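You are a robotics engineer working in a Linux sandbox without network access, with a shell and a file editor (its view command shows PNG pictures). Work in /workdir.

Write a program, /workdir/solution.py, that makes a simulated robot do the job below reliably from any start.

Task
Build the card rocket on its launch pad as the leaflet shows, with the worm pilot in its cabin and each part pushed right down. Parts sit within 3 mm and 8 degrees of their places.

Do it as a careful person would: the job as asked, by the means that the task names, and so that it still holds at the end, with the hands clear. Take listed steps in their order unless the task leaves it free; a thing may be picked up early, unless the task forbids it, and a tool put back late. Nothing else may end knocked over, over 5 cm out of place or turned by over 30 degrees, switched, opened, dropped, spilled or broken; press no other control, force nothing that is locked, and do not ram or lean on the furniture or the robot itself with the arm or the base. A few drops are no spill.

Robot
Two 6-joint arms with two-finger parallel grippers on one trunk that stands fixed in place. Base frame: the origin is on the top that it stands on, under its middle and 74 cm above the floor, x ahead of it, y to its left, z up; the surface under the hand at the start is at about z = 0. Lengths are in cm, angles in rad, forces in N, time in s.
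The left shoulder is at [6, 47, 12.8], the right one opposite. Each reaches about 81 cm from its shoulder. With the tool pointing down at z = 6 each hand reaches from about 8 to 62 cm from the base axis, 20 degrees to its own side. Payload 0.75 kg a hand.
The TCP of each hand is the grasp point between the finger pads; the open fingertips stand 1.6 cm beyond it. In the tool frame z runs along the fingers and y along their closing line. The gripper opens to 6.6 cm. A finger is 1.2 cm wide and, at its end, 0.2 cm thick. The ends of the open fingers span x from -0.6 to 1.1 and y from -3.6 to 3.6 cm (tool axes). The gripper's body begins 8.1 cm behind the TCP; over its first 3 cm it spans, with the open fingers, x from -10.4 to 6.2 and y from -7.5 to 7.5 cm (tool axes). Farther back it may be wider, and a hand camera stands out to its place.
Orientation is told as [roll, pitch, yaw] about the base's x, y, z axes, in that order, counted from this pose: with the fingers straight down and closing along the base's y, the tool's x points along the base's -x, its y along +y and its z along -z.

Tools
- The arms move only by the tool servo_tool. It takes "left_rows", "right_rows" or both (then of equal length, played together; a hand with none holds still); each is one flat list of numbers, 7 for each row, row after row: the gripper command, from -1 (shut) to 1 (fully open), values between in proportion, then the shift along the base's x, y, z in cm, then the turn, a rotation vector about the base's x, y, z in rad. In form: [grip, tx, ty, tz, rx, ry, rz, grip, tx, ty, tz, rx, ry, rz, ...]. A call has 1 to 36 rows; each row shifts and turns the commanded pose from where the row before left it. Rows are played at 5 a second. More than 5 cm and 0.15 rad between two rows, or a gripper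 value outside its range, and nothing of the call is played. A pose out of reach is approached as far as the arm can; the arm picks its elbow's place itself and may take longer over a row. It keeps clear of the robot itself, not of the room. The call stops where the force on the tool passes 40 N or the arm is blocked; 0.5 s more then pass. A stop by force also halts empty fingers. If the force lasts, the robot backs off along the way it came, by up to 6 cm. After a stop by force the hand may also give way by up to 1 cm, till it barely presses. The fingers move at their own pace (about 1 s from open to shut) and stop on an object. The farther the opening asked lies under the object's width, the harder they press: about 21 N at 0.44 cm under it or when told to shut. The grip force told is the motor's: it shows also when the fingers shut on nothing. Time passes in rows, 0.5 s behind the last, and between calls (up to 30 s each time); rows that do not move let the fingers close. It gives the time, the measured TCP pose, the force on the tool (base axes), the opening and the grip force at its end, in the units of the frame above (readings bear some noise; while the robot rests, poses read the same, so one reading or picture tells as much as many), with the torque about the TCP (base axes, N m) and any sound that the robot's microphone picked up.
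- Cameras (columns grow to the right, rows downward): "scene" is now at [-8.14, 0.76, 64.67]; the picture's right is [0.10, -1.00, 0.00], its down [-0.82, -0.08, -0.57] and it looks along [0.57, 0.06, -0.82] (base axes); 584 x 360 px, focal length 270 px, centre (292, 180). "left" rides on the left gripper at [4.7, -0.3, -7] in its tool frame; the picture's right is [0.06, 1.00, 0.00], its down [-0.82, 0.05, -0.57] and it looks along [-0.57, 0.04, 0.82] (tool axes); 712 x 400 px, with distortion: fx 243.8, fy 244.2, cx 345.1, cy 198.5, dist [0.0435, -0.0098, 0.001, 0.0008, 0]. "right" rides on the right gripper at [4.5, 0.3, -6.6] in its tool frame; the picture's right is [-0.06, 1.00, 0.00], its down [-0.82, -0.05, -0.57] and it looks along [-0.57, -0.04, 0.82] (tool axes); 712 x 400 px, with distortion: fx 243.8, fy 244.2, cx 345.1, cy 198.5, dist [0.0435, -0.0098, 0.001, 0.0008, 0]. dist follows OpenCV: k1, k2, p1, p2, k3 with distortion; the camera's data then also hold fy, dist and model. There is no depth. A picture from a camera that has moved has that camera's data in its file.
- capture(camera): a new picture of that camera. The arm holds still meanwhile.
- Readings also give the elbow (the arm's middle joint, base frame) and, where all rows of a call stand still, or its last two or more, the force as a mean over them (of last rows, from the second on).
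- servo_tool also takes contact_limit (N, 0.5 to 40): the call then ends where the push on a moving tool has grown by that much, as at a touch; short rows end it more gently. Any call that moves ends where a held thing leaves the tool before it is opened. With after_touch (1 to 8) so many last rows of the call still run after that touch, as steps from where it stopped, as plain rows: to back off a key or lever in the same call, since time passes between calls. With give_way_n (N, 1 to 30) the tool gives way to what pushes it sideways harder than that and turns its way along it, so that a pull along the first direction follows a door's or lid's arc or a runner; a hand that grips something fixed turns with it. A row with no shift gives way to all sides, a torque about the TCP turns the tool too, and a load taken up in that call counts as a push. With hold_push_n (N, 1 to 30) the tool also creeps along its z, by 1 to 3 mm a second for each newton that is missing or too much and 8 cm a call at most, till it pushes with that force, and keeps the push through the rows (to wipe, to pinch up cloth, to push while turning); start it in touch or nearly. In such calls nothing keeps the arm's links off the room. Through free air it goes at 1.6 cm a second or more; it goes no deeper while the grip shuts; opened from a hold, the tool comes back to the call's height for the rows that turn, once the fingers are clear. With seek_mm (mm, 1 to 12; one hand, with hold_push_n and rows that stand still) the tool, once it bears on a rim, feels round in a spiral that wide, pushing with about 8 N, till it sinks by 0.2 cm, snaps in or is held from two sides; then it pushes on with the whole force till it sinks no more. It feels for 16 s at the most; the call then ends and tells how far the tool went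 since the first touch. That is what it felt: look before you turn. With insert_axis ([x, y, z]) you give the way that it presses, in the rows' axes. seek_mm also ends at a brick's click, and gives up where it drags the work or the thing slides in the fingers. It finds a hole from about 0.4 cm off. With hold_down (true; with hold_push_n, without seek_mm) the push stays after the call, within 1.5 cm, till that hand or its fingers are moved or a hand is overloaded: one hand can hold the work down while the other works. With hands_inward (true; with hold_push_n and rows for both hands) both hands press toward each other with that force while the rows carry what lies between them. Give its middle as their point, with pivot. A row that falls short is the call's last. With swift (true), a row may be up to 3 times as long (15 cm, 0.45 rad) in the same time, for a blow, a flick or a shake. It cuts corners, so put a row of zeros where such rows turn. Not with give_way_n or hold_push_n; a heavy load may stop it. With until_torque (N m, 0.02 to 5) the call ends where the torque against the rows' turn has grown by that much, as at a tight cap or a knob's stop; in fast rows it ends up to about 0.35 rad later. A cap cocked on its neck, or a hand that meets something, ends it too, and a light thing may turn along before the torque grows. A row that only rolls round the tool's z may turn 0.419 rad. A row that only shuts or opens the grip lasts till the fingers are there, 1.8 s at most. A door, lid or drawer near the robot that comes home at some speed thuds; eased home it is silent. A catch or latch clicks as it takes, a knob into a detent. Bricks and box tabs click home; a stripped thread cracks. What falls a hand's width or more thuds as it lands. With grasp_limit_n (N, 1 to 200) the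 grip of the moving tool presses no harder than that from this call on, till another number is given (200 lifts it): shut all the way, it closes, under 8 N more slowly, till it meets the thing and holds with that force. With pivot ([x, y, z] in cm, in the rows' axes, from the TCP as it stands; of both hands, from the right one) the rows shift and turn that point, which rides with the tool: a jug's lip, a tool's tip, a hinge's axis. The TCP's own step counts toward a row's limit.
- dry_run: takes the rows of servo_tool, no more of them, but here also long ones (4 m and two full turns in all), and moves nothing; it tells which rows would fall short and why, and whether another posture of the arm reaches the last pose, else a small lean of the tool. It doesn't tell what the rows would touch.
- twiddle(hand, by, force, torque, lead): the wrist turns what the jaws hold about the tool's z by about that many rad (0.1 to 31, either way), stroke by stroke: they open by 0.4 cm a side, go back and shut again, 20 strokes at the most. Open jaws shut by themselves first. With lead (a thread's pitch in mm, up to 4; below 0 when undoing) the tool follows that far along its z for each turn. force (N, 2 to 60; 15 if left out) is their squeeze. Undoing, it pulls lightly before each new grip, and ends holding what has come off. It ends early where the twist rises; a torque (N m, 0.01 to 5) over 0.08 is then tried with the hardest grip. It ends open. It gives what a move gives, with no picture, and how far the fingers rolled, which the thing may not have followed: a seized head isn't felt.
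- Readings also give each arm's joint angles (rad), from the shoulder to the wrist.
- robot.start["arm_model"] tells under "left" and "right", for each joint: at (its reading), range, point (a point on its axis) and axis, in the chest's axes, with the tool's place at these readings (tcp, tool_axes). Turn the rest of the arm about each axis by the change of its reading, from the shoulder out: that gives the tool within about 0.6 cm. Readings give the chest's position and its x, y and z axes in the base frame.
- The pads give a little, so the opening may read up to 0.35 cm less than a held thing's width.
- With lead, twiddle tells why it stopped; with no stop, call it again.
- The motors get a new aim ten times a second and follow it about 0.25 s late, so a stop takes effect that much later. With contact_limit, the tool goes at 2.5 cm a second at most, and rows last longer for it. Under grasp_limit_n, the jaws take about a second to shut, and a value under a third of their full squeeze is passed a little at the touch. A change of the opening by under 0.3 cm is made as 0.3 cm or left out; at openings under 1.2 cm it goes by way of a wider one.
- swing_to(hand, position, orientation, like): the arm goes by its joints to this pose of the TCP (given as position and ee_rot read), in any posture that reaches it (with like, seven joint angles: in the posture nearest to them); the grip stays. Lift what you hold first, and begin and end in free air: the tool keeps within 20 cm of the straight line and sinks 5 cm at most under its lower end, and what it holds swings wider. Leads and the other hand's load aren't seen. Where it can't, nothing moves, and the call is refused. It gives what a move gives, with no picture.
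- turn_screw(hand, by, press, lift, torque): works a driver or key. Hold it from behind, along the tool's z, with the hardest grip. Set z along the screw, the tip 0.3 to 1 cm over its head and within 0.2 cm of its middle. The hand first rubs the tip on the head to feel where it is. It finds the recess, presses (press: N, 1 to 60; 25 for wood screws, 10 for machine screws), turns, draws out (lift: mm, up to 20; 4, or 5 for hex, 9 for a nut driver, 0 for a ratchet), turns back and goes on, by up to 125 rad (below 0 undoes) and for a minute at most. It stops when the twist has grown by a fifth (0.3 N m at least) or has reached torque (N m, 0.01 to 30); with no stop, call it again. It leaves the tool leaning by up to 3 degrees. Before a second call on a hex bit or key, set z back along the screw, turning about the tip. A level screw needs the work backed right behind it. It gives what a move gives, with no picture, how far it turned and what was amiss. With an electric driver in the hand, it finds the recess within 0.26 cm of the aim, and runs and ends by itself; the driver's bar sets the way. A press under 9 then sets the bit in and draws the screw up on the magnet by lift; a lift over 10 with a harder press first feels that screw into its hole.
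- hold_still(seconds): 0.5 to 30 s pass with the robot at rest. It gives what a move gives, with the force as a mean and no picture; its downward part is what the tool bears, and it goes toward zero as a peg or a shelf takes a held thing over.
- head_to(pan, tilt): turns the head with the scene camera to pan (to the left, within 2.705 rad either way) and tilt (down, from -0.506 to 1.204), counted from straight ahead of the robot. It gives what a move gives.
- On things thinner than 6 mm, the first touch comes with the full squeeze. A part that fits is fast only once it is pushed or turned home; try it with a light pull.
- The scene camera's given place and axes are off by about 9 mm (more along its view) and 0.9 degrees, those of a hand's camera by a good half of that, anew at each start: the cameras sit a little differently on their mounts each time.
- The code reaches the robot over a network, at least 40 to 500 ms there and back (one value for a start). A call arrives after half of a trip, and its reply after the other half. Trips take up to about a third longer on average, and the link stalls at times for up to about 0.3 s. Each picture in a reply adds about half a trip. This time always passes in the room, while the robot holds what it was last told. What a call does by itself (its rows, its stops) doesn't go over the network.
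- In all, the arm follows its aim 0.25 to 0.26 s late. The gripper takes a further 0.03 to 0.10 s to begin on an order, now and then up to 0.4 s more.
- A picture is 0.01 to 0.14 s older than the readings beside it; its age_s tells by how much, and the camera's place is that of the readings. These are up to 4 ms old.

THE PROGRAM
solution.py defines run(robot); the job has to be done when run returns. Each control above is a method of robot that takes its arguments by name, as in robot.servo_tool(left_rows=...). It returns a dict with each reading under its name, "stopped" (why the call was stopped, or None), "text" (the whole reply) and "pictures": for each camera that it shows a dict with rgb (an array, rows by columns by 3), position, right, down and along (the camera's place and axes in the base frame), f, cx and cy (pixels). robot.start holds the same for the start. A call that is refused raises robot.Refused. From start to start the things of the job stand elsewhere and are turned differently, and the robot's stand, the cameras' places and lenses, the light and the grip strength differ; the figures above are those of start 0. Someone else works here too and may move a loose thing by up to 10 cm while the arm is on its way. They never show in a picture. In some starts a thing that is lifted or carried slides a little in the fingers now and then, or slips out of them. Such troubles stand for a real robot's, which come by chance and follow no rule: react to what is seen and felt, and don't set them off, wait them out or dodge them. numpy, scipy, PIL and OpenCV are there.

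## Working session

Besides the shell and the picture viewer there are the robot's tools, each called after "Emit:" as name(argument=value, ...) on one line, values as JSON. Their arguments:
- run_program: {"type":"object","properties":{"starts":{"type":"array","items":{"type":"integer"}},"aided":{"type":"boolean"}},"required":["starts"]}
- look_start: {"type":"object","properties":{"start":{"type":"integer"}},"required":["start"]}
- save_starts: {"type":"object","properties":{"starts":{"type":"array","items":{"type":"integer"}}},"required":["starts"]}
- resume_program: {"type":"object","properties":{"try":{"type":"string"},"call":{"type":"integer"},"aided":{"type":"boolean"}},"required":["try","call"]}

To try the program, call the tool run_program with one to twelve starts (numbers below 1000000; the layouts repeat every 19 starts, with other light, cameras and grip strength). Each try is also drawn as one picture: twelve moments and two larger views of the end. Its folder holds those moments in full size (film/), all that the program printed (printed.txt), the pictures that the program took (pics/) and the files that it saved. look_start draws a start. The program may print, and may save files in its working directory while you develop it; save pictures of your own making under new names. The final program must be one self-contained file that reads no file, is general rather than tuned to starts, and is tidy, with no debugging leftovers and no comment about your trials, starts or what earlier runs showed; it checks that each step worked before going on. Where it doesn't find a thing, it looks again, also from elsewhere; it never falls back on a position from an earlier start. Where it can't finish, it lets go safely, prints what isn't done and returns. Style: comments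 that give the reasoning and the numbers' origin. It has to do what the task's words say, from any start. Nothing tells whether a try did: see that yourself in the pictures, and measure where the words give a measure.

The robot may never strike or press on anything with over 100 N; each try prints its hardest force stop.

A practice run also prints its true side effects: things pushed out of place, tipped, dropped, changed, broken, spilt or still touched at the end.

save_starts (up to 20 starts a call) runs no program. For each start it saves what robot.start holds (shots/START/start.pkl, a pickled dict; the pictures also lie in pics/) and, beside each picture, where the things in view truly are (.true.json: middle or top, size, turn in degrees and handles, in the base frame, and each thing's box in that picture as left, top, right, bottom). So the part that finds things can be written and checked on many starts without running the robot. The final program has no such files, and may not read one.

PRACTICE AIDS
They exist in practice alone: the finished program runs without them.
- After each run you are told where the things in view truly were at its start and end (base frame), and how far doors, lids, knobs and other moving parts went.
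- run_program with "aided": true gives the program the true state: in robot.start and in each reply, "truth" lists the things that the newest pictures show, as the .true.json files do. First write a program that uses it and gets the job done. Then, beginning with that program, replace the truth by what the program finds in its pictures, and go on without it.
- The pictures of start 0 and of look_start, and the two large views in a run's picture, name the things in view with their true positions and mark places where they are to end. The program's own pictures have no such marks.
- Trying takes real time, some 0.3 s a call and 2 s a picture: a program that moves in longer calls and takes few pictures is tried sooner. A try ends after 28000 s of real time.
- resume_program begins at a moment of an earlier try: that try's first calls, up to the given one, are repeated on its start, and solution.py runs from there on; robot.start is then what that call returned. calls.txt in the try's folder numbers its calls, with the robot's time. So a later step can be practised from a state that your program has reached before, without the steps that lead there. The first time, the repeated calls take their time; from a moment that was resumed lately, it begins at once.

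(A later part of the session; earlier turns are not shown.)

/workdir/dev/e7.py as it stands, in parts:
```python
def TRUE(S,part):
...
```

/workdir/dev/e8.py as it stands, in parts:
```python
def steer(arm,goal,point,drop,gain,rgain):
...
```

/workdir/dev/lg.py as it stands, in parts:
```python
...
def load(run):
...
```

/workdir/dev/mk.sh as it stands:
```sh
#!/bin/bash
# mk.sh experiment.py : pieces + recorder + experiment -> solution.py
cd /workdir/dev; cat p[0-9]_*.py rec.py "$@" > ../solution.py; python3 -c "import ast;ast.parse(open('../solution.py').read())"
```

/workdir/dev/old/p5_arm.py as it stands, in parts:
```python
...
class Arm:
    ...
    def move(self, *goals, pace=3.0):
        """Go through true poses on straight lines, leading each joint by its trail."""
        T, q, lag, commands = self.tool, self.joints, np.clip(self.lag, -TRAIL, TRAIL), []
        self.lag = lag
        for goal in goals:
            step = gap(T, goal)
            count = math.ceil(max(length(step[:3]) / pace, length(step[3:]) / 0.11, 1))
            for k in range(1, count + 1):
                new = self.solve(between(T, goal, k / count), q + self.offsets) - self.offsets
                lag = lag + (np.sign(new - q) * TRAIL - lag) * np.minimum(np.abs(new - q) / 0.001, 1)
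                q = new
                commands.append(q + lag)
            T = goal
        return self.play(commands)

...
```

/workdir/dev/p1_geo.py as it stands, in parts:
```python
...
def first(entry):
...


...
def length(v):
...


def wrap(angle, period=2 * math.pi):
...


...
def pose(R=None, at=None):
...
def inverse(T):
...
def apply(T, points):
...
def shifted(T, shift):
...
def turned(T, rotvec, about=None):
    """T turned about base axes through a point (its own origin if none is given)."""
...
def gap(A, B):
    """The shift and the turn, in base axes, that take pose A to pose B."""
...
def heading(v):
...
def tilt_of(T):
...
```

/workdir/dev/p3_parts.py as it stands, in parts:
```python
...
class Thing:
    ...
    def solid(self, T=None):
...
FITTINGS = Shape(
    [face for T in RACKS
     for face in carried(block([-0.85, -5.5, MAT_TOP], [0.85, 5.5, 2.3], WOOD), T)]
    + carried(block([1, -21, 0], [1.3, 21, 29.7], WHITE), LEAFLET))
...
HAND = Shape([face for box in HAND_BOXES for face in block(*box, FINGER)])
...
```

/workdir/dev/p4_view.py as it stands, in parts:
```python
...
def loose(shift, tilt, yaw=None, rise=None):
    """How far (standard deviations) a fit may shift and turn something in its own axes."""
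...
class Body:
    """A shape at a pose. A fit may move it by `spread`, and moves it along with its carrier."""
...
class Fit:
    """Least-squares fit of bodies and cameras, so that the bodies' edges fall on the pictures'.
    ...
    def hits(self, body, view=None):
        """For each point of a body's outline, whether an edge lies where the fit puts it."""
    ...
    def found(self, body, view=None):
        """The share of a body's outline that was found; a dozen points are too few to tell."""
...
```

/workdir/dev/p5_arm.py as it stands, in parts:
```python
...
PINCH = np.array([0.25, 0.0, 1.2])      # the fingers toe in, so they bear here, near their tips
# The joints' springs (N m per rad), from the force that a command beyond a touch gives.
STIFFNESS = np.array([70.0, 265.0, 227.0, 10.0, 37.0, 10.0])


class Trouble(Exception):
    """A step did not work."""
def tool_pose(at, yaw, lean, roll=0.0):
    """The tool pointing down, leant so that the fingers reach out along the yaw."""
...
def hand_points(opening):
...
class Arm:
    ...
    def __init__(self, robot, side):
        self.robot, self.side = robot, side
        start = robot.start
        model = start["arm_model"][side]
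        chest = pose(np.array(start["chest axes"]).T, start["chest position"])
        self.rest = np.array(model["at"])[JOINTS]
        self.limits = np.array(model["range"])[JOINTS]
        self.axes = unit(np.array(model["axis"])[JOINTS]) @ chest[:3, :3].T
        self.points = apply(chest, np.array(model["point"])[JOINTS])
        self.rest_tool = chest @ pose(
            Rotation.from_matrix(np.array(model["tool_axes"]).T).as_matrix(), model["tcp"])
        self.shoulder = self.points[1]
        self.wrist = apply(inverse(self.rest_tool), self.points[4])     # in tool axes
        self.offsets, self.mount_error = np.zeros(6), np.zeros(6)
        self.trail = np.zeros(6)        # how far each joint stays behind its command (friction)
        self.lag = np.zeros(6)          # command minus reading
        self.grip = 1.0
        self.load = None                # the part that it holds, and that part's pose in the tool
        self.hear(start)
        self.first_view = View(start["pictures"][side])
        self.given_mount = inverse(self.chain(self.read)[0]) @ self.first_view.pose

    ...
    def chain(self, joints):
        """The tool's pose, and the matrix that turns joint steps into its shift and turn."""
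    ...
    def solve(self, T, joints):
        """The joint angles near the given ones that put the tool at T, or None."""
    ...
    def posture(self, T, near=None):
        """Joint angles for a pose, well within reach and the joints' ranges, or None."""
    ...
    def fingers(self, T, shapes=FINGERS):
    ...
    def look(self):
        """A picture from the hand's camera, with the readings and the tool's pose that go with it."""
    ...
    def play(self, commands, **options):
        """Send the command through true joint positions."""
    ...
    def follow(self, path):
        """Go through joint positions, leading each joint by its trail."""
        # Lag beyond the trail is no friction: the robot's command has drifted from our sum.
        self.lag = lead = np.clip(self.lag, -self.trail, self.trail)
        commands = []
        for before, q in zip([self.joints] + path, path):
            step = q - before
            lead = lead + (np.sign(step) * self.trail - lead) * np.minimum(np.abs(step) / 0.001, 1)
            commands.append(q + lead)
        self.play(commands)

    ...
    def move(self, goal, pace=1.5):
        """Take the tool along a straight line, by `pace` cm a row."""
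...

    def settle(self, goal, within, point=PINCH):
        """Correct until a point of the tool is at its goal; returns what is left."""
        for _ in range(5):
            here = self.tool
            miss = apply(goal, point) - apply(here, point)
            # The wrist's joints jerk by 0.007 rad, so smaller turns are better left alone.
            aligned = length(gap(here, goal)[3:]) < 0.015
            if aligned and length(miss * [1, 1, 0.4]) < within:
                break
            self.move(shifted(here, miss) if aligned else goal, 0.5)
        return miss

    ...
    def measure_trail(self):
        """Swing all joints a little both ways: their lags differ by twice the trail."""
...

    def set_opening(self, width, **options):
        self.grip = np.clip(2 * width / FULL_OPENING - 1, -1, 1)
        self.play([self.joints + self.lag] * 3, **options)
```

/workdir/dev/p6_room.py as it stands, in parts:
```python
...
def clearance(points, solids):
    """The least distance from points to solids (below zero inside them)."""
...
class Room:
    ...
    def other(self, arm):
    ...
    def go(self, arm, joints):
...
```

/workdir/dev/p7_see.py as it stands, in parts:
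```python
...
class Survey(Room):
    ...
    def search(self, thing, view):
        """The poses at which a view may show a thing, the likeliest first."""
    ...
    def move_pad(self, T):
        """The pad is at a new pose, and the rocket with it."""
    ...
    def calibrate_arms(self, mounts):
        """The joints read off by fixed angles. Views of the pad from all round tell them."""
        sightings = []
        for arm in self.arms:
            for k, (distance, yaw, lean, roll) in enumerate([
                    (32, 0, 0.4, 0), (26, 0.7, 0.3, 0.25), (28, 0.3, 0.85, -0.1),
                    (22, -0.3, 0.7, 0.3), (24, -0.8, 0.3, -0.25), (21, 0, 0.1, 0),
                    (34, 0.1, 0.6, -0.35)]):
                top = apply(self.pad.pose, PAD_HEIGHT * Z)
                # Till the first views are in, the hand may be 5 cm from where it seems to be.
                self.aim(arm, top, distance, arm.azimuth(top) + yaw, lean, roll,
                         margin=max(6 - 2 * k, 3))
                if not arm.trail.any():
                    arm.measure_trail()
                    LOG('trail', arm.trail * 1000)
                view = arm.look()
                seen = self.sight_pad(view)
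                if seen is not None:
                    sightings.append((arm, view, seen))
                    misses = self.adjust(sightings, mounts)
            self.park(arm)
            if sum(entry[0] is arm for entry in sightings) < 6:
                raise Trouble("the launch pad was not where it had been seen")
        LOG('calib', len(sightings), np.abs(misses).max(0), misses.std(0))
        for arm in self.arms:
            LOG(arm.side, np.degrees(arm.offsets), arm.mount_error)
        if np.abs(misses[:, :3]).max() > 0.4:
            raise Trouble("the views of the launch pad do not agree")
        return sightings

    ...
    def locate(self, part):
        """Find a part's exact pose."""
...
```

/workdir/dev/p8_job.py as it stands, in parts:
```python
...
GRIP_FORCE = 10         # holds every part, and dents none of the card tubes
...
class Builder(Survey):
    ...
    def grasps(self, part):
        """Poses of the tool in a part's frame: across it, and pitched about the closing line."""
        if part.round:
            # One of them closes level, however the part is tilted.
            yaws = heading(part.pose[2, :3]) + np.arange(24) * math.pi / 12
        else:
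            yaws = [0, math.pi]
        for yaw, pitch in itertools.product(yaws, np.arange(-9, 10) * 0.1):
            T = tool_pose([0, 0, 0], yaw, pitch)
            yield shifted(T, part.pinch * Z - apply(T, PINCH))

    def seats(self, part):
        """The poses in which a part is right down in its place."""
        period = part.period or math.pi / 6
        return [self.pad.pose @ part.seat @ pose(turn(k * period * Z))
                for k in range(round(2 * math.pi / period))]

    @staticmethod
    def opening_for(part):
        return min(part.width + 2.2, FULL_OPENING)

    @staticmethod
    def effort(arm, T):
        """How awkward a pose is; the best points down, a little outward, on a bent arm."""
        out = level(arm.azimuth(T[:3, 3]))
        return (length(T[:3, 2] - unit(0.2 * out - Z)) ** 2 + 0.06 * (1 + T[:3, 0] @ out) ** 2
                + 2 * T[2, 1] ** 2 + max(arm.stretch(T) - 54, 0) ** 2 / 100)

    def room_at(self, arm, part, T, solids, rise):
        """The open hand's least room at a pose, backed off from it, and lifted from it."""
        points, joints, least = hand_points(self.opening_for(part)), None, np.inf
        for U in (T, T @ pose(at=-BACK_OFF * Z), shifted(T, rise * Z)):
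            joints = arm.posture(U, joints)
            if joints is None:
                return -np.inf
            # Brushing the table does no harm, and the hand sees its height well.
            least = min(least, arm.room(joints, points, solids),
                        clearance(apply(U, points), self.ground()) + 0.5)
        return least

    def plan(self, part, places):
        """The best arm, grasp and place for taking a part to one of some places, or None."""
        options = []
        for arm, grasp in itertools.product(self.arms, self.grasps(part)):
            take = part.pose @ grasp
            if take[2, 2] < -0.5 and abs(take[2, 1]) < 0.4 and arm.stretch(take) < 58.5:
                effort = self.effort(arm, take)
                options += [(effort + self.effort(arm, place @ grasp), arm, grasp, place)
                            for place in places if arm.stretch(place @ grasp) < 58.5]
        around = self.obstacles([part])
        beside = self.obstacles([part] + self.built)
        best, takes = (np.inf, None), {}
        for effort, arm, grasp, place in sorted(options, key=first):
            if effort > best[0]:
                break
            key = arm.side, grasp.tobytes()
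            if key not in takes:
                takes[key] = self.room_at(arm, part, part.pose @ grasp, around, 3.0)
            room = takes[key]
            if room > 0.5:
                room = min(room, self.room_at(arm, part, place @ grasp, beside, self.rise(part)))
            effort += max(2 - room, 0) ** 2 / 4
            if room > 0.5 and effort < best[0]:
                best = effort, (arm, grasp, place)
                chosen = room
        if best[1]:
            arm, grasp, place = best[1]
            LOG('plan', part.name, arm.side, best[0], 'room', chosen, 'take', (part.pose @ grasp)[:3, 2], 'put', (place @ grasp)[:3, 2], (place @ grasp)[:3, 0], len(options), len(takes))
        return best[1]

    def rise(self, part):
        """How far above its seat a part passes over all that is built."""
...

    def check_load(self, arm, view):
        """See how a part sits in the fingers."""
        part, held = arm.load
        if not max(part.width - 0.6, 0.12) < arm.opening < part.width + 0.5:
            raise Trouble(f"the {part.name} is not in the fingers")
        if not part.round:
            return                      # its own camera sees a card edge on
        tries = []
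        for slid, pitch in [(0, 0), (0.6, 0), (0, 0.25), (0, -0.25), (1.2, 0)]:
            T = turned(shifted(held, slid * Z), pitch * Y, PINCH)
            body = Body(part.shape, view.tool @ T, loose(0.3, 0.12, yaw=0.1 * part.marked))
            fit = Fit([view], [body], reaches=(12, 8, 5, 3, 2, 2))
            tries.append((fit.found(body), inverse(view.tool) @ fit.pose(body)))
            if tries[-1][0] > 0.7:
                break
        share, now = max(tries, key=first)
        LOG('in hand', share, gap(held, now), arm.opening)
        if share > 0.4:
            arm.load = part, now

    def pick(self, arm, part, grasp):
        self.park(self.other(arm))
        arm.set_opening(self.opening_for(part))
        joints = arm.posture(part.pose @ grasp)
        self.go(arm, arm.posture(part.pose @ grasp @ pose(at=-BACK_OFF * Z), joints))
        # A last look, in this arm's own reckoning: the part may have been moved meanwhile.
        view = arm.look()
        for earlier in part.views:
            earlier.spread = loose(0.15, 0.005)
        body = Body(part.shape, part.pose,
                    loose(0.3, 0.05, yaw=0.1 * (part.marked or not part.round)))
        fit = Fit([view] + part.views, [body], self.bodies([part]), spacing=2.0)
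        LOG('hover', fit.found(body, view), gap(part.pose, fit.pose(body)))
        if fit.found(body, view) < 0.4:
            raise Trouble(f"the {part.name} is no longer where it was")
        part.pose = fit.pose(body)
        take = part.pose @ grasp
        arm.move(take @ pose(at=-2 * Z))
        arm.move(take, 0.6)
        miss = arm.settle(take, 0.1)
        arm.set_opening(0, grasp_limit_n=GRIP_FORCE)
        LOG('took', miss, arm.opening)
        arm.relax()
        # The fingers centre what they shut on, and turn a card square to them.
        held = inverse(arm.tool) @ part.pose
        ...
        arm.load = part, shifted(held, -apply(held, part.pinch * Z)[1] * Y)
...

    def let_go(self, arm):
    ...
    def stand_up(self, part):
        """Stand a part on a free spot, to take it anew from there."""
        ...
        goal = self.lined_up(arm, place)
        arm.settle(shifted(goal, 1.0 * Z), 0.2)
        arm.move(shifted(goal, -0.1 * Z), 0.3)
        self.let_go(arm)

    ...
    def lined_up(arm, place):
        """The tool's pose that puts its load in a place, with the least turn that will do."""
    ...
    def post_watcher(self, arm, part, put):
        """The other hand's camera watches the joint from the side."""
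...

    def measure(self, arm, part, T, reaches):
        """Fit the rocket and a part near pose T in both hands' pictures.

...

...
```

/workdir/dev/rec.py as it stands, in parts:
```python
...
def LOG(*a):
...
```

```bash
cd /workdir/dev
grep -E "placed|plan|took|TROUBLE|inspect worm|spin worm" ../runs/015_start*/out.txt | cut -c1-260; grep -A14 -E "settled" ../runs/015_start3/out.txt | grep -E "push" | awk '{print $1,$3,$0}' | cut -c1-100 | sed -n 1,400p | awk '{printf "%s %s %s | ", $1,$2,$0; print ""}' | python3 -c "
import sys,re
out=[]
for l in sys.stdin:
    m=re.search(r'push (\d+) \[\s*(\S+)\s+(\S+)\s+(\S+)',l); out.append('%s:%s'%(m[1],m[4]))
print(' '.join(out))"
```

```text
../runs/015_start0/out.txt:[48] plan red fin card left 0.165 room 1.228 take [-0.005 -0.195 -0.981] put [ 0.003 -0.199 -0.98 ] [-0.015  0.98  -0.199] 68 9
../runs/015_start0/out.txt:[58] took [ 0.021  0.041 -0.124] 0.25
../runs/015_start0/out.txt:[105] placed red fin card 0.731 [-0.001 -0.05   0.861 -0.    -0.005 -0.002] [([0.0, -0.1, 0.9], 0.0, 1), ([-13.3, -8.3, -0.9], 0.0, 0)]
../runs/015_start0/out.txt:[113] plan orange fin card right 0.091 room 1.628 take [-0.004  0.195 -0.981] put [ 0.196  0.004 -0.981] [-0.981 -0.015 -0.196] 71 3
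../runs/015_start0/out.txt:[124] took [-0.087  0.055  0.093] 0.27
../runs/015_start0/out.txt:[175] placed orange fin card 0.432 [-0.753  0.129  2.171 -0.127 -0.081  3.129] [([-0.1, -0.1, 0.9], 0.0, 4), ([-0.8, -0.1, 2.7], -91.0, 20)]
../runs/015_start0/out.txt:[183] plan slit tube left 0.088 room 4.772 take [ 0.025 -0.306 -0.952] put [ 0.058 -0.081 -0.995] [-0.576  0.811 -0.099] 1020 1
../runs/015_start0/out.txt:[194] took [ 0.169 -0.019  0.057] 4.54
../runs/015_start0/out.txt:[243] placed slit tube 0.842 [-0.057  0.068  0.902  0.009 -0.001  3.14 ] [([-0.1, 0.0, 0.9], 180.0, 0)]
../runs/015_start0/out.txt:[251] plan cabin deck right 0.002 room 2.066 take [ 0.175  0.094 -0.98 ] put [ 0.105  0.169 -0.98 ] [-0.526 -0.827 -0.199] 2783 1
../runs/015_start0/out.txt:[262] took [-0.173  0.074 -0.074] 5.08
../runs/015_start0/out.txt:[313] placed cabin deck 0.941 [ 0.009  0.012  0.875  0.006  0.005 -1.052] [([-0.1, -0.1, 0.85], 107.0, 0)]
../runs/015_start0/out.txt:[319] inspect worm pilot 0.877 [ 22.88  -16.319   3.75 ] 2.77
../runs/015_start0/out.txt:[321] inspect worm pilot 0.852 [ 23.205 -16.239   3.426] 0.15
../runs/015_start0/out.txt:[321] spin worm pilot 25.708 [  7.  10.  11.  21.  26.  16.  11.   7.  -2.   1.  -3.  -2.  -9.  -7. -12. -17. -17. -16. -13. -14. -12. -10. -12.  -9.  -7.  -5.  -7.  -2.  -0.   1.   2.   1.   3.   1.   0.   4.  -0.   1.   2.   6.  13
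../runs/015_start0/out.txt:[321] plan worm pilot right 0.093 room 1.625 take [ 0.197  0.038 -0.98 ] put [ 0.162  0.119 -0.98 ] [-0.79  -0.579 -0.201] 291 10
../runs/015_start0/out.txt:[332] took [ 0.015 -0.13  -0.012] 1.99
../runs/015_start0/out.txt:[380] placed worm pilot 0.293 [-0.192 -0.083  0.34  -0.072 -0.02  -0.025] [([-0.1, 0.0, 1.3], 3.0, 0)]
../runs/015_start0/out.txt:[388] plan cabin tube left 0.029 room 5.436 take [ 0.184 -0.225 -0.957] put [ 0.115 -0.264 -0.958] [-0.374  0.881 -0.288] 668 1
../runs/015_start0/out.txt:[397] took [-0.021 -0.003 -0.026] 4.58
../runs/015_start0/out.txt:[447] placed cabin tube 0.455 [ 0.139  0.31  -1.205  0.018  0.068 -1.575] [([-0.1, 0.0, 0.9], 91.0, 0)]
../runs/015_start0/out.txt:[455] plan nose cone right 0.036 room 2.117 take [ 0.153  0.256 -0.955] put [ 0.143  0.264 -0.954] [-0.467 -0.832 -0.301] 1993 1
../runs/015_start0/out.txt:[466] took [ 0.008 -0.17   0.049] 4.62
../runs/015_start0/out.txt:[514] placed nose cone 0.749 [ 0.042 -0.16   0.799 -0.012 -0.009  2.593] [([-0.2, -0.1, 0.9], -67.0, 0)]
../runs/015_start3/out.txt:[48] plan red fin card right 0.159 room 1.272 take [ 0.001  0.091 -0.996] put [ 0.005  0.1   -0.995] [-0.053 -0.994 -0.1  ] 72 7
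../runs/015_start3/out.txt:[54] took [ 0.039  0.001 -0.06 ] 0.26
../runs/015_start3/out.txt:[101] placed red fin card 0.69 [ 0.004 -0.264  1.16  -0.001 -0.007 -0.002] [([0.1, 0.0, 0.9], 0.0, 0), ([-13.8, -7.4, -0.9], 0.0, 0)]
../runs/015_start3/out.txt:[109] plan orange fin card right 0.086 room 1.672 take [-0.008  0.101 -0.995] put [ 0.097 -0.005 -0.995] [-0.994  0.052 -0.097] 86 2
../runs/015_start3/out.txt:[115] took [-0.052  0.042  0.073] 0.27
../runs/015_start3/out.txt:[165] placed orange fin card 0.51 [-0.174  0.18   1.791  0.006  0.083 -3.138] [([0.0, -0.1, 0.9], 0.0, 1), ([0.0, 0.0, 0.9], 270.0, 1)]
../runs/015_start3/out.txt:[173] plan slit tube left 0.944 room 2.048 take [-0.063 -0.695 -0.716] put [-0.038 -0.716 -0.697] [ 0.037  0.696 -0.717] 40 1
../runs/015_start3/out.txt:[181] took [ 0.041 -0.032  0.057] 4.62
../runs/015_start3/out.txt:[232] placed slit tube 0.189 [ 0.037  0.208 -0.506  0.005  0.01  -1.585] [([0.0, 0.1, 0.9], 90.0, 0)]
../runs/015_start3/out.txt:[240] plan cabin deck right 0.018 room 2.088 take [ 0.093  0.052 -0.994] put [ 0.046  0.091 -0.995] [-0.455 -0.885 -0.102] 5064 6
../runs/015_start3/out.txt:[249] took [-0.048 -0.031  0.02 ] 5.04
../runs/015_start3/out.txt:[293] placed cabin deck 0.283 [ 0.099 -0.217 -0.523  0.029  0.01  -1.038] [([0.0, -0.2, 1.65], -58.0, 16)]
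../runs/015_start3/out.txt:[299] inspect worm pilot 0.736 [ 18.015 -28.045   3.448] 1.342
../runs/015_start3/out.txt:[301] inspect worm pilot 0.654 [ 18.113 -28.039   3.403] 1.503
../runs/015_start3/out.txt:[301] spin worm pilot 30.939 [  1.   1.  -0.   1.  -2.  -1.  -3.  -6.  -5.  -6. -10. -11.  -9. -10. -12. -11. -13. -11. -11.  -8.  -2.   6.  18.  14.  14.  10.  14.  21.  31.  23.  15.   8.   9.   9.   7.   3.  -2.  -1.  -3.   0.   1
../runs/015_start3/out.txt:[301] plan worm pilot right 0.085 room 1.833 take [-0.064  0.053 -0.997] put [ 0.038  0.089 -0.995] [-0.388 -0.917 -0.097] 410 16
../runs/015_start3/out.txt:[309] took [0.027 0.041 0.047] 1.99
../runs/015_start3/out.txt:[352] placed worm pilot 0.496 [0.021 0.057 1.135 0.028 0.014 0.009] [([0.0, 0.0, 1.3], -8.0, 0)]
../runs/015_start3/out.txt:[360] plan cabin tube right 0.057 room 4.183 take [ 0.168  0.243 -0.955] put [ 0.071  0.281 -0.957] [-0.214 -0.933 -0.289] 701 1
../runs/015_start3/out.txt:[372] took [-0.059  0.099  0.137] 4.55
../runs/015_start3/out.txt:[414] placed cabin tube 0.307 [-0.288 -0.584 -1.164  0.006  0.084  0.014] [([0.3, -0.5, 1.4], 0.0, 10)]
../runs/015_start3/out.txt:[422] plan nose cone right 0.003 room 1.977 take [ 0.139  0.149 -0.979] put [ 0.13   0.151 -0.98 ] [-0.605 -0.77  -0.2  ] 4548 2
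../runs/015_start3/out.txt:[430] took [ 0.023 -0.042  0.018] 4.63
../runs/015_start3/out.txt:[482] placed nose cone 0.755 [-0.002  0.319  0.771 -0.002  0.023  2.629] [([-0.1, -0.1, 0.9], 128.0, 0)]
0:2.079 0:1.983 0:1.893 0:1.824 2:1.742 2:1.694 4:1.395 4:1.294 4:1.282 6:1.273 8:1.263 10:1.192 12:1.15 0:5.201 2:5.178 4:4.814 4:4.352 4:3.922 4:3.653 4:3.305 4:2.971 4:2.692 4:2.444 4:2.343 4:2.329 6:2.32 8:2.314 0:3.54 2:2.937 2:2.788 2:2.395 2:1.914 2:1.557 2:1.17 2:0.901 2:0.846 4:0.809 6:0.602 6:0.501 6:0.501 8:-0.253 0:1.713 0:1.664 2:1.456 2:1.239 2:0.944 2:0.747 2:0.669 4:-0.175 4:-0.437 4:-0.467 6:-0.676 6:-0.705 0:1.706 0:1.397 0:1.134 0:0.685 0:0.625 2:0.605 4:0.591 6:0.553 8:0.544 10:0.524 12:0.504 0:1.685 0:1.615 2:1.381 2:1.293 2:1.243 4:1.178 6:1.13 8:0.634 8:0.381 8:0.177 8:-0.034 8:-0.931 8:-0.942 0:1.407 0:1.212 0:0.994 0:0.875 0:0.783 0:0.614 0:0.519 0:0.436 0:0.418 2:0.302 2:0.302 4:0.284 6:0.194 6:0.156
```

```bash
cd /workdir/dev; cp p5_arm.py old/p5_v1.py; cp p8_job.py old/p8_v1.py; python3 - <<'EOF'
s=open('p5_arm.py').read()
s=s.replace('''# The joints' springs (N m per rad), from the force that a command beyond a touch gives.
STIFFNESS = np.array([70.0, 265.0, 227.0, 10.0, 37.0, 10.0])
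''','''# Friction keeps each joint this far behind its command: half the slack measured on reversing it.
TRAIL = np.array([0.003, 0.019, 0.007, 0.004, 0.003, 0.004])
''')
s=s.replace("        self.trail = np.zeros(6)        # how far each joint stays behind its command (friction)\n","")
a=s.index("    def settle("); b=s.index("    def set_opening(")
s=s[:a]+'''    def steer(self, shift):
        """Shift the command itself. Sideways the tool follows within about 0.5 mm."""
        slopes = self.chain(self.joints)[1]
        self.play([self.joints + self.lag + np.linalg.solve(slopes, np.r_[shift, 0, 0, 0])])

    def miss(self, goal, point):
        return apply(goal, point) - apply(self.tool, point)

    def settle(self, goal, within, point=PINCH):
        """Bring a point of the tool down on its goal, never up: the shoulder has 2 cm of slack."""
        self.move(shifted(goal, 0.25 * Z), 0.6)
        for _ in range(8):
            miss = self.miss(goal, point)
            miss[2] = np.clip(miss[2], -0.3, 0)
            if length(miss * [1, 1, 0.4]) < within:
                break
            self.steer(miss)
        LOG('settled', self.miss(goal, point), gap(self.tool, goal)[3:])

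    def push_down(self, goal, point, guided):
        """Go down till a goal is reached or the way is blocked; returns the height that is left.

        Below the height `guided` the work itself leads the tool, so it is hardly steered.
        """
        beyond, miss = 0.0, self.miss(goal, point)
        # The arm gives about 1.5 mm to the newton, and parts slide in the fingers from 6 N on.
        while beyond < (0.7 if -miss[2] > 0.15 else 0.4) and -miss[2] > -0.2:
            gain, drop = (1.0, 0.2) if -miss[2] > guided else (0.3, 0.3)
            self.steer(gain * miss * [1, 1, 0] - drop * Z)
            before, miss = miss, self.miss(goal, point)
            beyond = max(beyond + drop - (miss - before)[2], 0)
            LOG('push', beyond, miss, gap(self.tool, goal)[3:], self.force)
        return -miss[2]

    def relax(self):
        """Take the springs' load off what the hand presses on."""
        self.play([self.joints + np.clip(self.lag, -TRAIL / 2, TRAIL / 2)])

'''+s[b:]
s=s.replace("-self.trail, self.trail","-TRAIL, TRAIL").replace("* self.trail - lead","* TRAIL - lead")
open('p5_arm.py','w').write(s)
s=open('p7_see.py').read()
s=s.replace('''                if not arm.trail.any():
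                    arm.measure_trail()
                    LOG('trail', arm.trail * 1000)
''','')
open('p7_see.py','w').write(s)
s=open('p8_job.py').read()
s=s.replace('''            yaws = heading(part.pose[2, :3]) + np.arange(24) * math.pi / 12
        else:
            yaws = [0, math.pi]
        for yaw, pitch in itertools.product(yaws, np.arange(-9, 10) * 0.1):
            T = tool_pose([0, 0, 0], yaw, pitch)
            yield shifted(T, part.pinch * Z - apply(T, PINCH))
''','''            yaws, offsets = heading(part.pose[2, :3]) + np.arange(24) * math.pi / 12, [0]
        else:
            # The second card is held beside its middle, for the fingers to pass the first.
            yaws, offsets = [0, math.pi], [-2.0, 2.0] if self.built else [0]
        for yaw, offset, pitch in itertools.product(yaws, offsets, np.arange(-9, 10) * 0.1):
            T = tool_pose([0, 0, 0], yaw, pitch)
            yield shifted(T, offset * X + part.pinch * Z - apply(T, PINCH))
''')
s=s.replace('''        best, takes = (np.inf, None), {}
''','''        rocket = [built.solid() for built in self.built]
        hand = np.concatenate([hand_points(part.width), hand_points(self.opening_for(part))])
        best, takes = (np.inf, None), {}
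''')
s=s.replace('''                room = min(room, self.room_at(arm, part, place @ grasp, beside, self.rise(part)))
''','''                # At the rocket the hand knows its place best, so it may come closer.
                room = min(room, self.room_at(arm, part, place @ grasp, beside, self.rise(part)),
                           3 * clearance(apply(place @ grasp, hand), rocket))
''')
s=s.replace('''        arm.move(take, 0.6)
        miss = arm.settle(take, 0.1)
        arm.set_opening(0, grasp_limit_n=GRIP_FORCE)
        LOG('took', miss, arm.opening)
''','''        arm.settle(take, 0.08)
        arm.set_opening(0, grasp_limit_n=GRIP_FORCE)
        LOG('took', arm.miss(take, PINCH), arm.opening)
''')
s=s.replace('''        arm.settle(shifted(goal, 1.0 * Z), 0.2)
        arm.move(shifted(goal, -0.1 * Z), 0.3)
''','''        arm.settle(shifted(goal, 0.6 * Z), 0.2)
        arm.push_down(goal, PINCH, 0.3)
''')
a=s.index("    def measure(")
s=s[:a]+'''    def pair_of_views(self, arm):
        own, side = arm.look(), self.other(arm).look()
        side.spread = loose(0.2, 0.01)  # the arms' reckonings agree to about that
        return own, side

    def measure(self, arm, views, part, guesses):
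        """Fit the rocket, and a part near one of some poses, in both hands' pictures.

        Returns the part's pose and its seat's, as this arm reckons, and the share found.
        """
        hiding = [Body(FITTINGS, self.board), Body(HAND, views[0].tool)]
        hiding += [Body(*finger) for finger in arm.fingers(views[0].tool)]
        pad = Body(self.pad.plain, self.pad.pose, loose(0.3, 0.005, yaw=0.02))
        rocket = [pad] + [Body(built.shape, built.pose, carrier=pad) for built in self.built]
        if self.built:
            rocket[-1].spread = loose(0.06, 0.005)
        tries = []
        for T in guesses:
            body = Body(part.shape, T, loose(0.3, 0.08, yaw=0.08 * bool(part.period)))
            fit = Fit(views, rocket + [body], hiding, reaches=(10, 6, 4, 2, 2))
            tries.append((fit.found(body), fit, body))
            LOG('measure', *['%.2f/%d' % (fit.found(b, v), len(fit.hits(b, v))) for b in (pad, rocket[-1], body) for v in views], 'pad', gap(self.pad.pose, fit.pose(pad)), 'part', gap(T, fit.pose(body)), 'side', gap(views[1].pose, fit.pose(views[1]))[:3])
            if min(fit.found(body, view) for view in views) > 0.7:
                break
        share, fit, body = max(tries, key=first)
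        if max(fit.found(pad), fit.found(rocket[-1])) < 0.5:
            raise Trouble("the rocket is no longer where it was")
        seat = fit.pose(pad) @ part.seat
        if self.built and self.built[-1].round:
            seat[:2, 3] = apply(fit.pose(rocket[-1]), self.built[-1].middle)[:2]
        self.move_pad(fit.pose(pad))
        DEBUG(fit)
        return fit.pose(body), seat, share

    def take_aim(self, arm):
        """The tool's pose that puts its load in its seat, from a look at both."""
        self.feel_load(arm)
        part, held = arm.load
        views = self.pair_of_views(arm)
        guesses = [views[0].tool @ T for T in self.slid(held)]
        now, seat, share = self.measure(arm, views, part, guesses)
        if share < 0.4:
            raise Trouble(f"the {part.name} cannot be made out in the fingers")
        arm.load = part, inverse(views[0].tool) @ now
        return self.lined_up(arm, seat)

    def insert(self, arm, put):
        """Line the load up over the rocket and push it home; if it catches, lift and aim anew."""
        part = arm.load[0]
        self.post_watcher(arm, part, put)
        self.go(arm, arm.posture(shifted(put, self.rise(part) * Z)))
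        self.check_load(arm, arm.look())
        for _ in range(8):
            goal = self.take_aim(arm)
            foot = arm.load[1][:3, 3]
            miss, askew = arm.miss(goal, foot), length(gap(arm.tool, goal)[3:])
            LOG('off', miss, gap(arm.tool, goal)[3:])
            height = -miss[2] - part.touch
            # The lead-ins are 2 mm wide; steering takes out what is left of that.
            if height > 0.7 or length(miss[:2]) > 0.15 or askew > 0.03:
                above = part.touch + (1.2 if height > 1.6 else 0.35)
                arm.settle(shifted(goal, above * Z), 0.06, foot)
            elif arm.push_down(goal, foot, part.touch - 0.3) < 0.3:
                return self.let_go(arm)
            else:
                arm.move(shifted(arm.tool, (part.touch + 1.2 + arm.miss(goal, foot)[2]) * Z), 0.6)
        raise Trouble(f"the {part.name} does not go in")

    def sits(self, arm, part):
        """Whether a part that the arm has let go is right down in its place."""
        home = self.pad.pose @ part.seat
        spun = gap(home, part.pose)[5]
        home = turned(home, spun * Z)
        guesses = [home, part.pose] + [shifted(home, share * part.touch * Z) for share in (0.5, 1)]
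        part.pose, seat, share = self.measure(arm, self.pair_of_views(arm), part, guesses)
        off = gap(seat, part.pose)
        aside = apply(part.pose, part.middle) - apply(seat, part.middle)
        yaw = wrap(heading(part.pose[:, 0]) - heading(seat[:, 0]), part.period) if part.period else 0
        LOG('placed', part.name, share, aside, math.degrees(tilt_of(part.pose)), math.degrees(yaw), TRUE(self, part))
        return share > 0.5 and length(aside) < 0.22 and tilt_of(part.pose) < 0.07 and abs(yaw) < 0.09

    def add(self, part):
        for _ in range(4):
            try:
                self.locate(part)
                plan = self.plan(part, self.seats(part))
                if not plan:
                    self.stand_up(part)
                    continue
                arm, grasp, place = plan
                self.pick(arm, part, grasp)
                self.insert(arm, place @ grasp)
                if not self.sits(arm, part):
                    LOG('NOT SEATED')
                self.built.append(part)
                return
            except Trouble as trouble:
                LOG('TROUBLE', trouble)
                if any(arm.load for arm in self.arms):
                    raise
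        raise Trouble(f"the {part.name} is not in place")


'''
s=s.replace('''    def check_load(self, arm, view):
        """See how a part sits in the fingers."""
        part, held = arm.load
        if not max(part.width - 0.6, 0.12) < arm.opening < part.width + 0.5:
            raise Trouble(f"the {part.name} is not in the fingers")
        if not part.round:
            return                      # its own camera sees a card edge on
        tries = []
        for slid, pitch in [(0, 0), (0.6, 0), (0, 0.25), (0, -0.25), (1.2, 0)]:
            T = turned(shifted(held, slid * Z), pitch * Y, PINCH)
''','''    @staticmethod
    def feel_load(arm):
        part = arm.load[0]
        if not max(part.width - 0.6, 0.12) < arm.opening < part.width + 0.5:
            raise Trouble(f"the {part.name} is not in the fingers")

    @staticmethod
    def slid(held):
        """Where a load may be: as it was, or slid or swung between the fingers."""
        return [turned(shifted(held, along * Z), pitch * Y, PINCH)
                for along, pitch in [(0, 0), (0.6, 0), (0, 0.25), (0, -0.25), (-0.6, 0)]]

    def check_load(self, arm, view):
        """See how a part sits in the fingers."""
        part, held = arm.load
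        self.feel_load(arm)
        if not part.round:
            return                      # its own camera sees a card edge on
        tries = []
        for T in self.slid(held):
''')
open('p8_job.py','w').write(s)
EOF
cat >> rec.py <<'EOF'
def DEBUG(fit): pass
EOF
./mk.sh e7.py; grep -n "trail" p*.py
```

```text
p5_arm.py:199:        """Go through joint positions, leading each joint by its trail."""
p5_arm.py:200:        # Lag beyond the trail is no friction: the robot's command has drifted from our sum.
```

Emit:
run_program(starts=[0,1,2,3,4,5], aided=true)

```text
start 0: the program ran to its end; ended at 295 s after 201 calls; force stops 0; side effects: rocket fin orange is still touched; picture: runs/018_start0/film.png
truly, at the start (base frame, cm): launch pad middle [33.6, -0.2, 2.4], turned -89.0 degrees; fin card middle [20.0, 7.6, 3.6], turned -89.0 degrees; fin card middle [20.3, -8.4, 3.6], turned -89.0 degrees; slit tube middle [28.9, 25.3, 4.0], turned 72.0 degrees; cabin deck middle [43.2, -14.8, 2.7], turned -12.0 degrees; worm pilot middle [23.5, -16.3, 3.4], turned -116.0 degrees; cabin tube middle [37.4, 16.4, 4.1], turned 19.0 degrees; nose cone middle [32.4, -21.4, 4.2], turned -157.0 degrees; rocket project board middle [41.1, -0.1, 1.2], turned -89.0 degrees; rocket leaflet middle [57.0, 0.2, 14.2], turned -89.0 degrees
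truly, at the end (base frame, cm): launch pad middle [33.7, -0.3, 2.4], turned -89.0 degrees; fin card middle [33.7, -0.3, 5.4], turned -89.0 degrees; fin card middle [33.5, -0.5, 10.7], turned -178.0 degrees; slit tube middle [28.9, 25.3, 4.0], turned 72.0 degrees; cabin deck middle [43.2, -14.8, 2.7], turned -12.0 degrees; worm pilot middle [23.5, -16.3, 3.4], turned -116.0 degrees; cabin tube middle [37.4, 16.4, 4.1], turned 19.0 degrees; nose cone middle [32.4, -21.4, 4.2], turned -157.0 degrees; rocket project board middle [41.1, -0.1, 1.2], turned -89.0 degrees; rocket leaflet middle [57.0, 0.2, 14.2], turned -89.0 degrees

start 1: the program ran to its end; ended at 654 s after 421 calls; force stops 0; side effects: none; picture: runs/018_start1/film.png
truly, at the start (base frame, cm): launch pad middle [31.9, -4.8, 2.4], turned 143.0 degrees; fin card middle [15.9, 0.9, 3.6], turned -80.0 degrees; fin card middle [18.7, -14.9, 3.6], turned -80.0 degrees; slit tube middle [22.5, 15.1, 4.5], turned 71.0 degrees; cabin deck middle [41.9, -19.4, 2.7], turned -80.0 degrees; worm pilot middle [24.8, -25.0, 3.4], turned 7.0 degrees; cabin tube middle [32.0, 16.7, 4.1], turned 160.0 degrees; nose cone middle [15.7, -23.0, 4.2], turned -3.0 degrees; rocket leaflet middle [53.6, -0.5, 14.2], turned -80.0 degrees; rocket project board middle [38.0, -3.3, 1.2], turned -80.0 degrees
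truly, at the end (base frame, cm): launch pad middle [31.8, -4.8, 2.4], turned 142.0 degrees; fin card middle [31.8, -4.8, 5.4], turned -38.0 degrees; fin card middle [31.8, -4.8, 5.4], turned -128.0 degrees; slit tube middle [31.8, -4.8, 8.4], turned 52.0 degrees; cabin deck middle [31.8, -4.9, 12.3], turned -67.0 degrees; worm pilot middle [31.8, -4.9, 15.5], turned -44.0 degrees; cabin tube middle [31.8, -4.9, 16.2], turned 142.0 degrees; nose cone middle [31.8, -4.9, 21.5], turned -20.0 degrees; blue tape gun middle [26.4, 62.7, 2.9], turned 5.0 degrees; rocket project board middle [38.0, -3.3, 1.2], turned -80.0 degrees; rocket leaflet middle [53.6, -0.5, 14.2], turned -80.0 degrees

start 2: the program ran to its end; ended at 166 s after 117 calls; force stops 0; side effects: rocket fin red is still touched; picture: runs/018_start2/film.png
truly, at the start (base frame, cm): launch pad middle [38.7, -2.5, 2.4], turned -90.0 degrees; fin card middle [25.2, 5.5, 3.6], turned -90.0 degrees; fin card middle [25.2, -10.5, 3.6], turned -90.0 degrees; slit tube middle [32.5, 25.0, 3.6], turned 55.0 degrees; cabin deck middle [25.6, -26.6, 2.3], turned -163.0 degrees; worm pilot middle [32.4, -21.0, 3.4], turned 100.0 degrees; cabin tube middle [41.9, 14.9, 4.1], turned -101.0 degrees; nose cone middle [38.6, -23.8, 4.2], turned 101.0 degrees; rocket project board middle [46.2, -2.5, 1.2], turned -90.0 degrees; rocket leaflet middle [62.1, -2.5, 14.2], turned -90.0 degrees
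truly, at the end (base frame, cm): launch pad middle [38.7, -2.5, 2.4], turned -90.0 degrees; fin card middle [38.6, -2.1, 6.6], turned -90.0 degrees; fin card middle [25.2, -10.5, 3.6], turned -90.0 degrees; slit tube middle [32.5, 25.0, 3.6], turned 55.0 degrees; cabin deck middle [25.6, -26.6, 2.3], turned -163.0 degrees; worm pilot middle [32.4, -21.0, 3.4], turned 100.0 degrees; cabin tube middle [41.9, 14.9, 4.1], turned -101.0 degrees; nose cone middle [38.6, -23.8, 4.2], turned 101.0 degrees; rocket project board middle [46.2, -2.5, 1.2], turned -90.0 degrees; rocket leaflet middle [62.1, -2.5, 14.2], turned -90.0 degrees

start 3: the program ran to its end; ended at 576 s after 455 calls; force stops 0; side effects: none; picture: runs/018_start3/film.png
truly, at the start (base frame, cm): launch pad middle [29.8, -9.0, 2.4], turned -93.0 degrees; fin card middle [16.7, -0.4, 3.6], turned -93.0 degrees; fin card middle [16.0, -16.4, 3.6], turned -93.0 degrees; slit tube middle [33.9, 20.6, 2.4], turned 176.0 degrees; cabin deck middle [32.8, -29.4, 2.7], turned -179.0 degrees; worm pilot middle [18.9, -28.2, 3.4], turned -41.0 degrees; cabin tube middle [34.9, 5.9, 4.1], turned -115.0 degrees; nose cone middle [25.4, -31.3, 4.2], turned 33.0 degrees; rocket project board middle [37.3, -9.3, 1.2], turned -93.0 degrees; rocket leaflet middle [53.2, -10.0, 14.2], turned -93.0 degrees
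truly, at the end (base frame, cm): launch pad middle [29.8, -9.0, 2.4], turned -93.0 degrees; fin card middle [29.8, -8.9, 5.4], turned -93.0 degrees; fin card middle [29.8, -8.9, 5.4], turned 177.0 degrees; slit tube middle [29.8, -8.9, 8.4], turned -3.0 degrees; cabin deck middle [29.8, -8.9, 12.3], turned -179.0 degrees; worm pilot middle [29.8, -8.9, 15.5], turned -101.0 degrees; cabin tube middle [29.8, -8.9, 16.2], turned -92.0 degrees; nose cone middle [29.8, -8.9, 21.5], turned 62.0 degrees; rocket project board middle [37.3, -9.3, 1.2], turned -93.0 degrees; rocket leaflet middle [53.2, -10.0, 14.2], turned -93.0 degrees; blue tape gun middle [26.3, 62.7, 2.9], turned 5.0 degrees

start 4: the program ran to its end; ended at 342 s after 219 calls; force stops 0; side effects: none; picture: runs/018_start4/film.png
truly, at the start (base frame, cm): launch pad middle [34.1, -7.7, 2.4], turned -91.0 degrees; fin card middle [20.8, 0.6, 3.6], turned -91.0 degrees; fin card middle [20.5, -15.3, 3.6], turned -91.0 degrees; slit tube middle [9.5, 7.5, 2.4], turned -2.0 degrees; cabin deck middle [37.9, -26.0, 2.7], turned 176.0 degrees; worm pilot middle [22.9, -28.7, 3.4], turned 7.0 degrees; cabin tube middle [35.6, 10.1, 4.1], turned 126.0 degrees; nose cone middle [24.6, -23.1, 4.2], turned 5.0 degrees; rocket project board middle [41.6, -7.8, 1.2], turned -91.0 degrees; rocket leaflet middle [57.5, -8.2, 14.2], turned -91.0 degrees
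truly, at the end (base frame, cm): launch pad middle [34.1, -7.7, 2.4], turned -91.0 degrees; fin card middle [34.1, -7.7, 5.4], turned -91.0 degrees; fin card middle [34.1, -7.7, 5.4], turned 179.0 degrees; slit tube middle [9.5, 7.5, 2.4], turned -2.0 degrees; cabin deck middle [37.9, -26.0, 2.7], turned 176.0 degrees; worm pilot middle [22.9, -28.7, 3.4], turned 7.0 degrees; cabin tube middle [35.6, 10.1, 4.1], turned 126.0 degrees; nose cone middle [24.6, -23.1, 4.2], turned 5.0 degrees; rocket project board middle [41.6, -7.8, 1.2], turned -91.0 degrees; rocket leaflet middle [57.5, -8.2, 14.2], turned -91.0 degrees

start 5: the program ran to its end; ended at 547 s after 479 calls; force stops 0; side effects: none; picture: runs/018_start5/film.png
truly, at the start (base frame, cm): launch pad middle [37.5, -2.3, 2.4], turned 160.0 degrees; fin card middle [24.2, 9.4, 3.6], turned -96.0 degrees; fin card middle [22.6, -6.5, 3.6], turned -96.0 degrees; slit tube middle [46.0, 21.9, 4.5], turned 55.0 degrees; cabin deck middle [21.5, -17.3, 2.7], turned -79.0 degrees; worm pilot middle [32.6, -16.5, 3.4], turned -76.0 degrees; cabin tube middle [24.5, 21.4, 4.1], turned -114.0 degrees; nose cone middle [42.3, -20.7, 4.2], turned 144.0 degrees; rocket project board middle [44.3, -0.6, 1.2], turned -96.0 degrees; rocket leaflet middle [60.1, -2.1, 14.2], turned -96.0 degrees
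truly, at the end (base frame, cm): launch pad middle [37.5, -2.4, 2.4], turned 160.0 degrees; fin card middle [37.5, -2.4, 5.4], turned -20.0 degrees; fin card middle [37.5, -2.4, 5.4], turned -110.0 degrees; slit tube middle [37.5, -2.4, 8.4], turned 70.0 degrees; cabin deck middle [37.5, -2.3, 12.3], turned -88.0 degrees; worm pilot middle [37.5, -2.3, 15.5], turned -20.0 degrees; cabin tube middle [37.5, -2.3, 16.2], turned -110.0 degrees; nose cone middle [37.4, -2.3, 21.5], turned 159.0 degrees; blue tape gun middle [31.3, 67.7, 2.9], turned 5.0 degrees; rocket project board middle [44.3, -0.6, 1.2], turned -96.0 degrees
```

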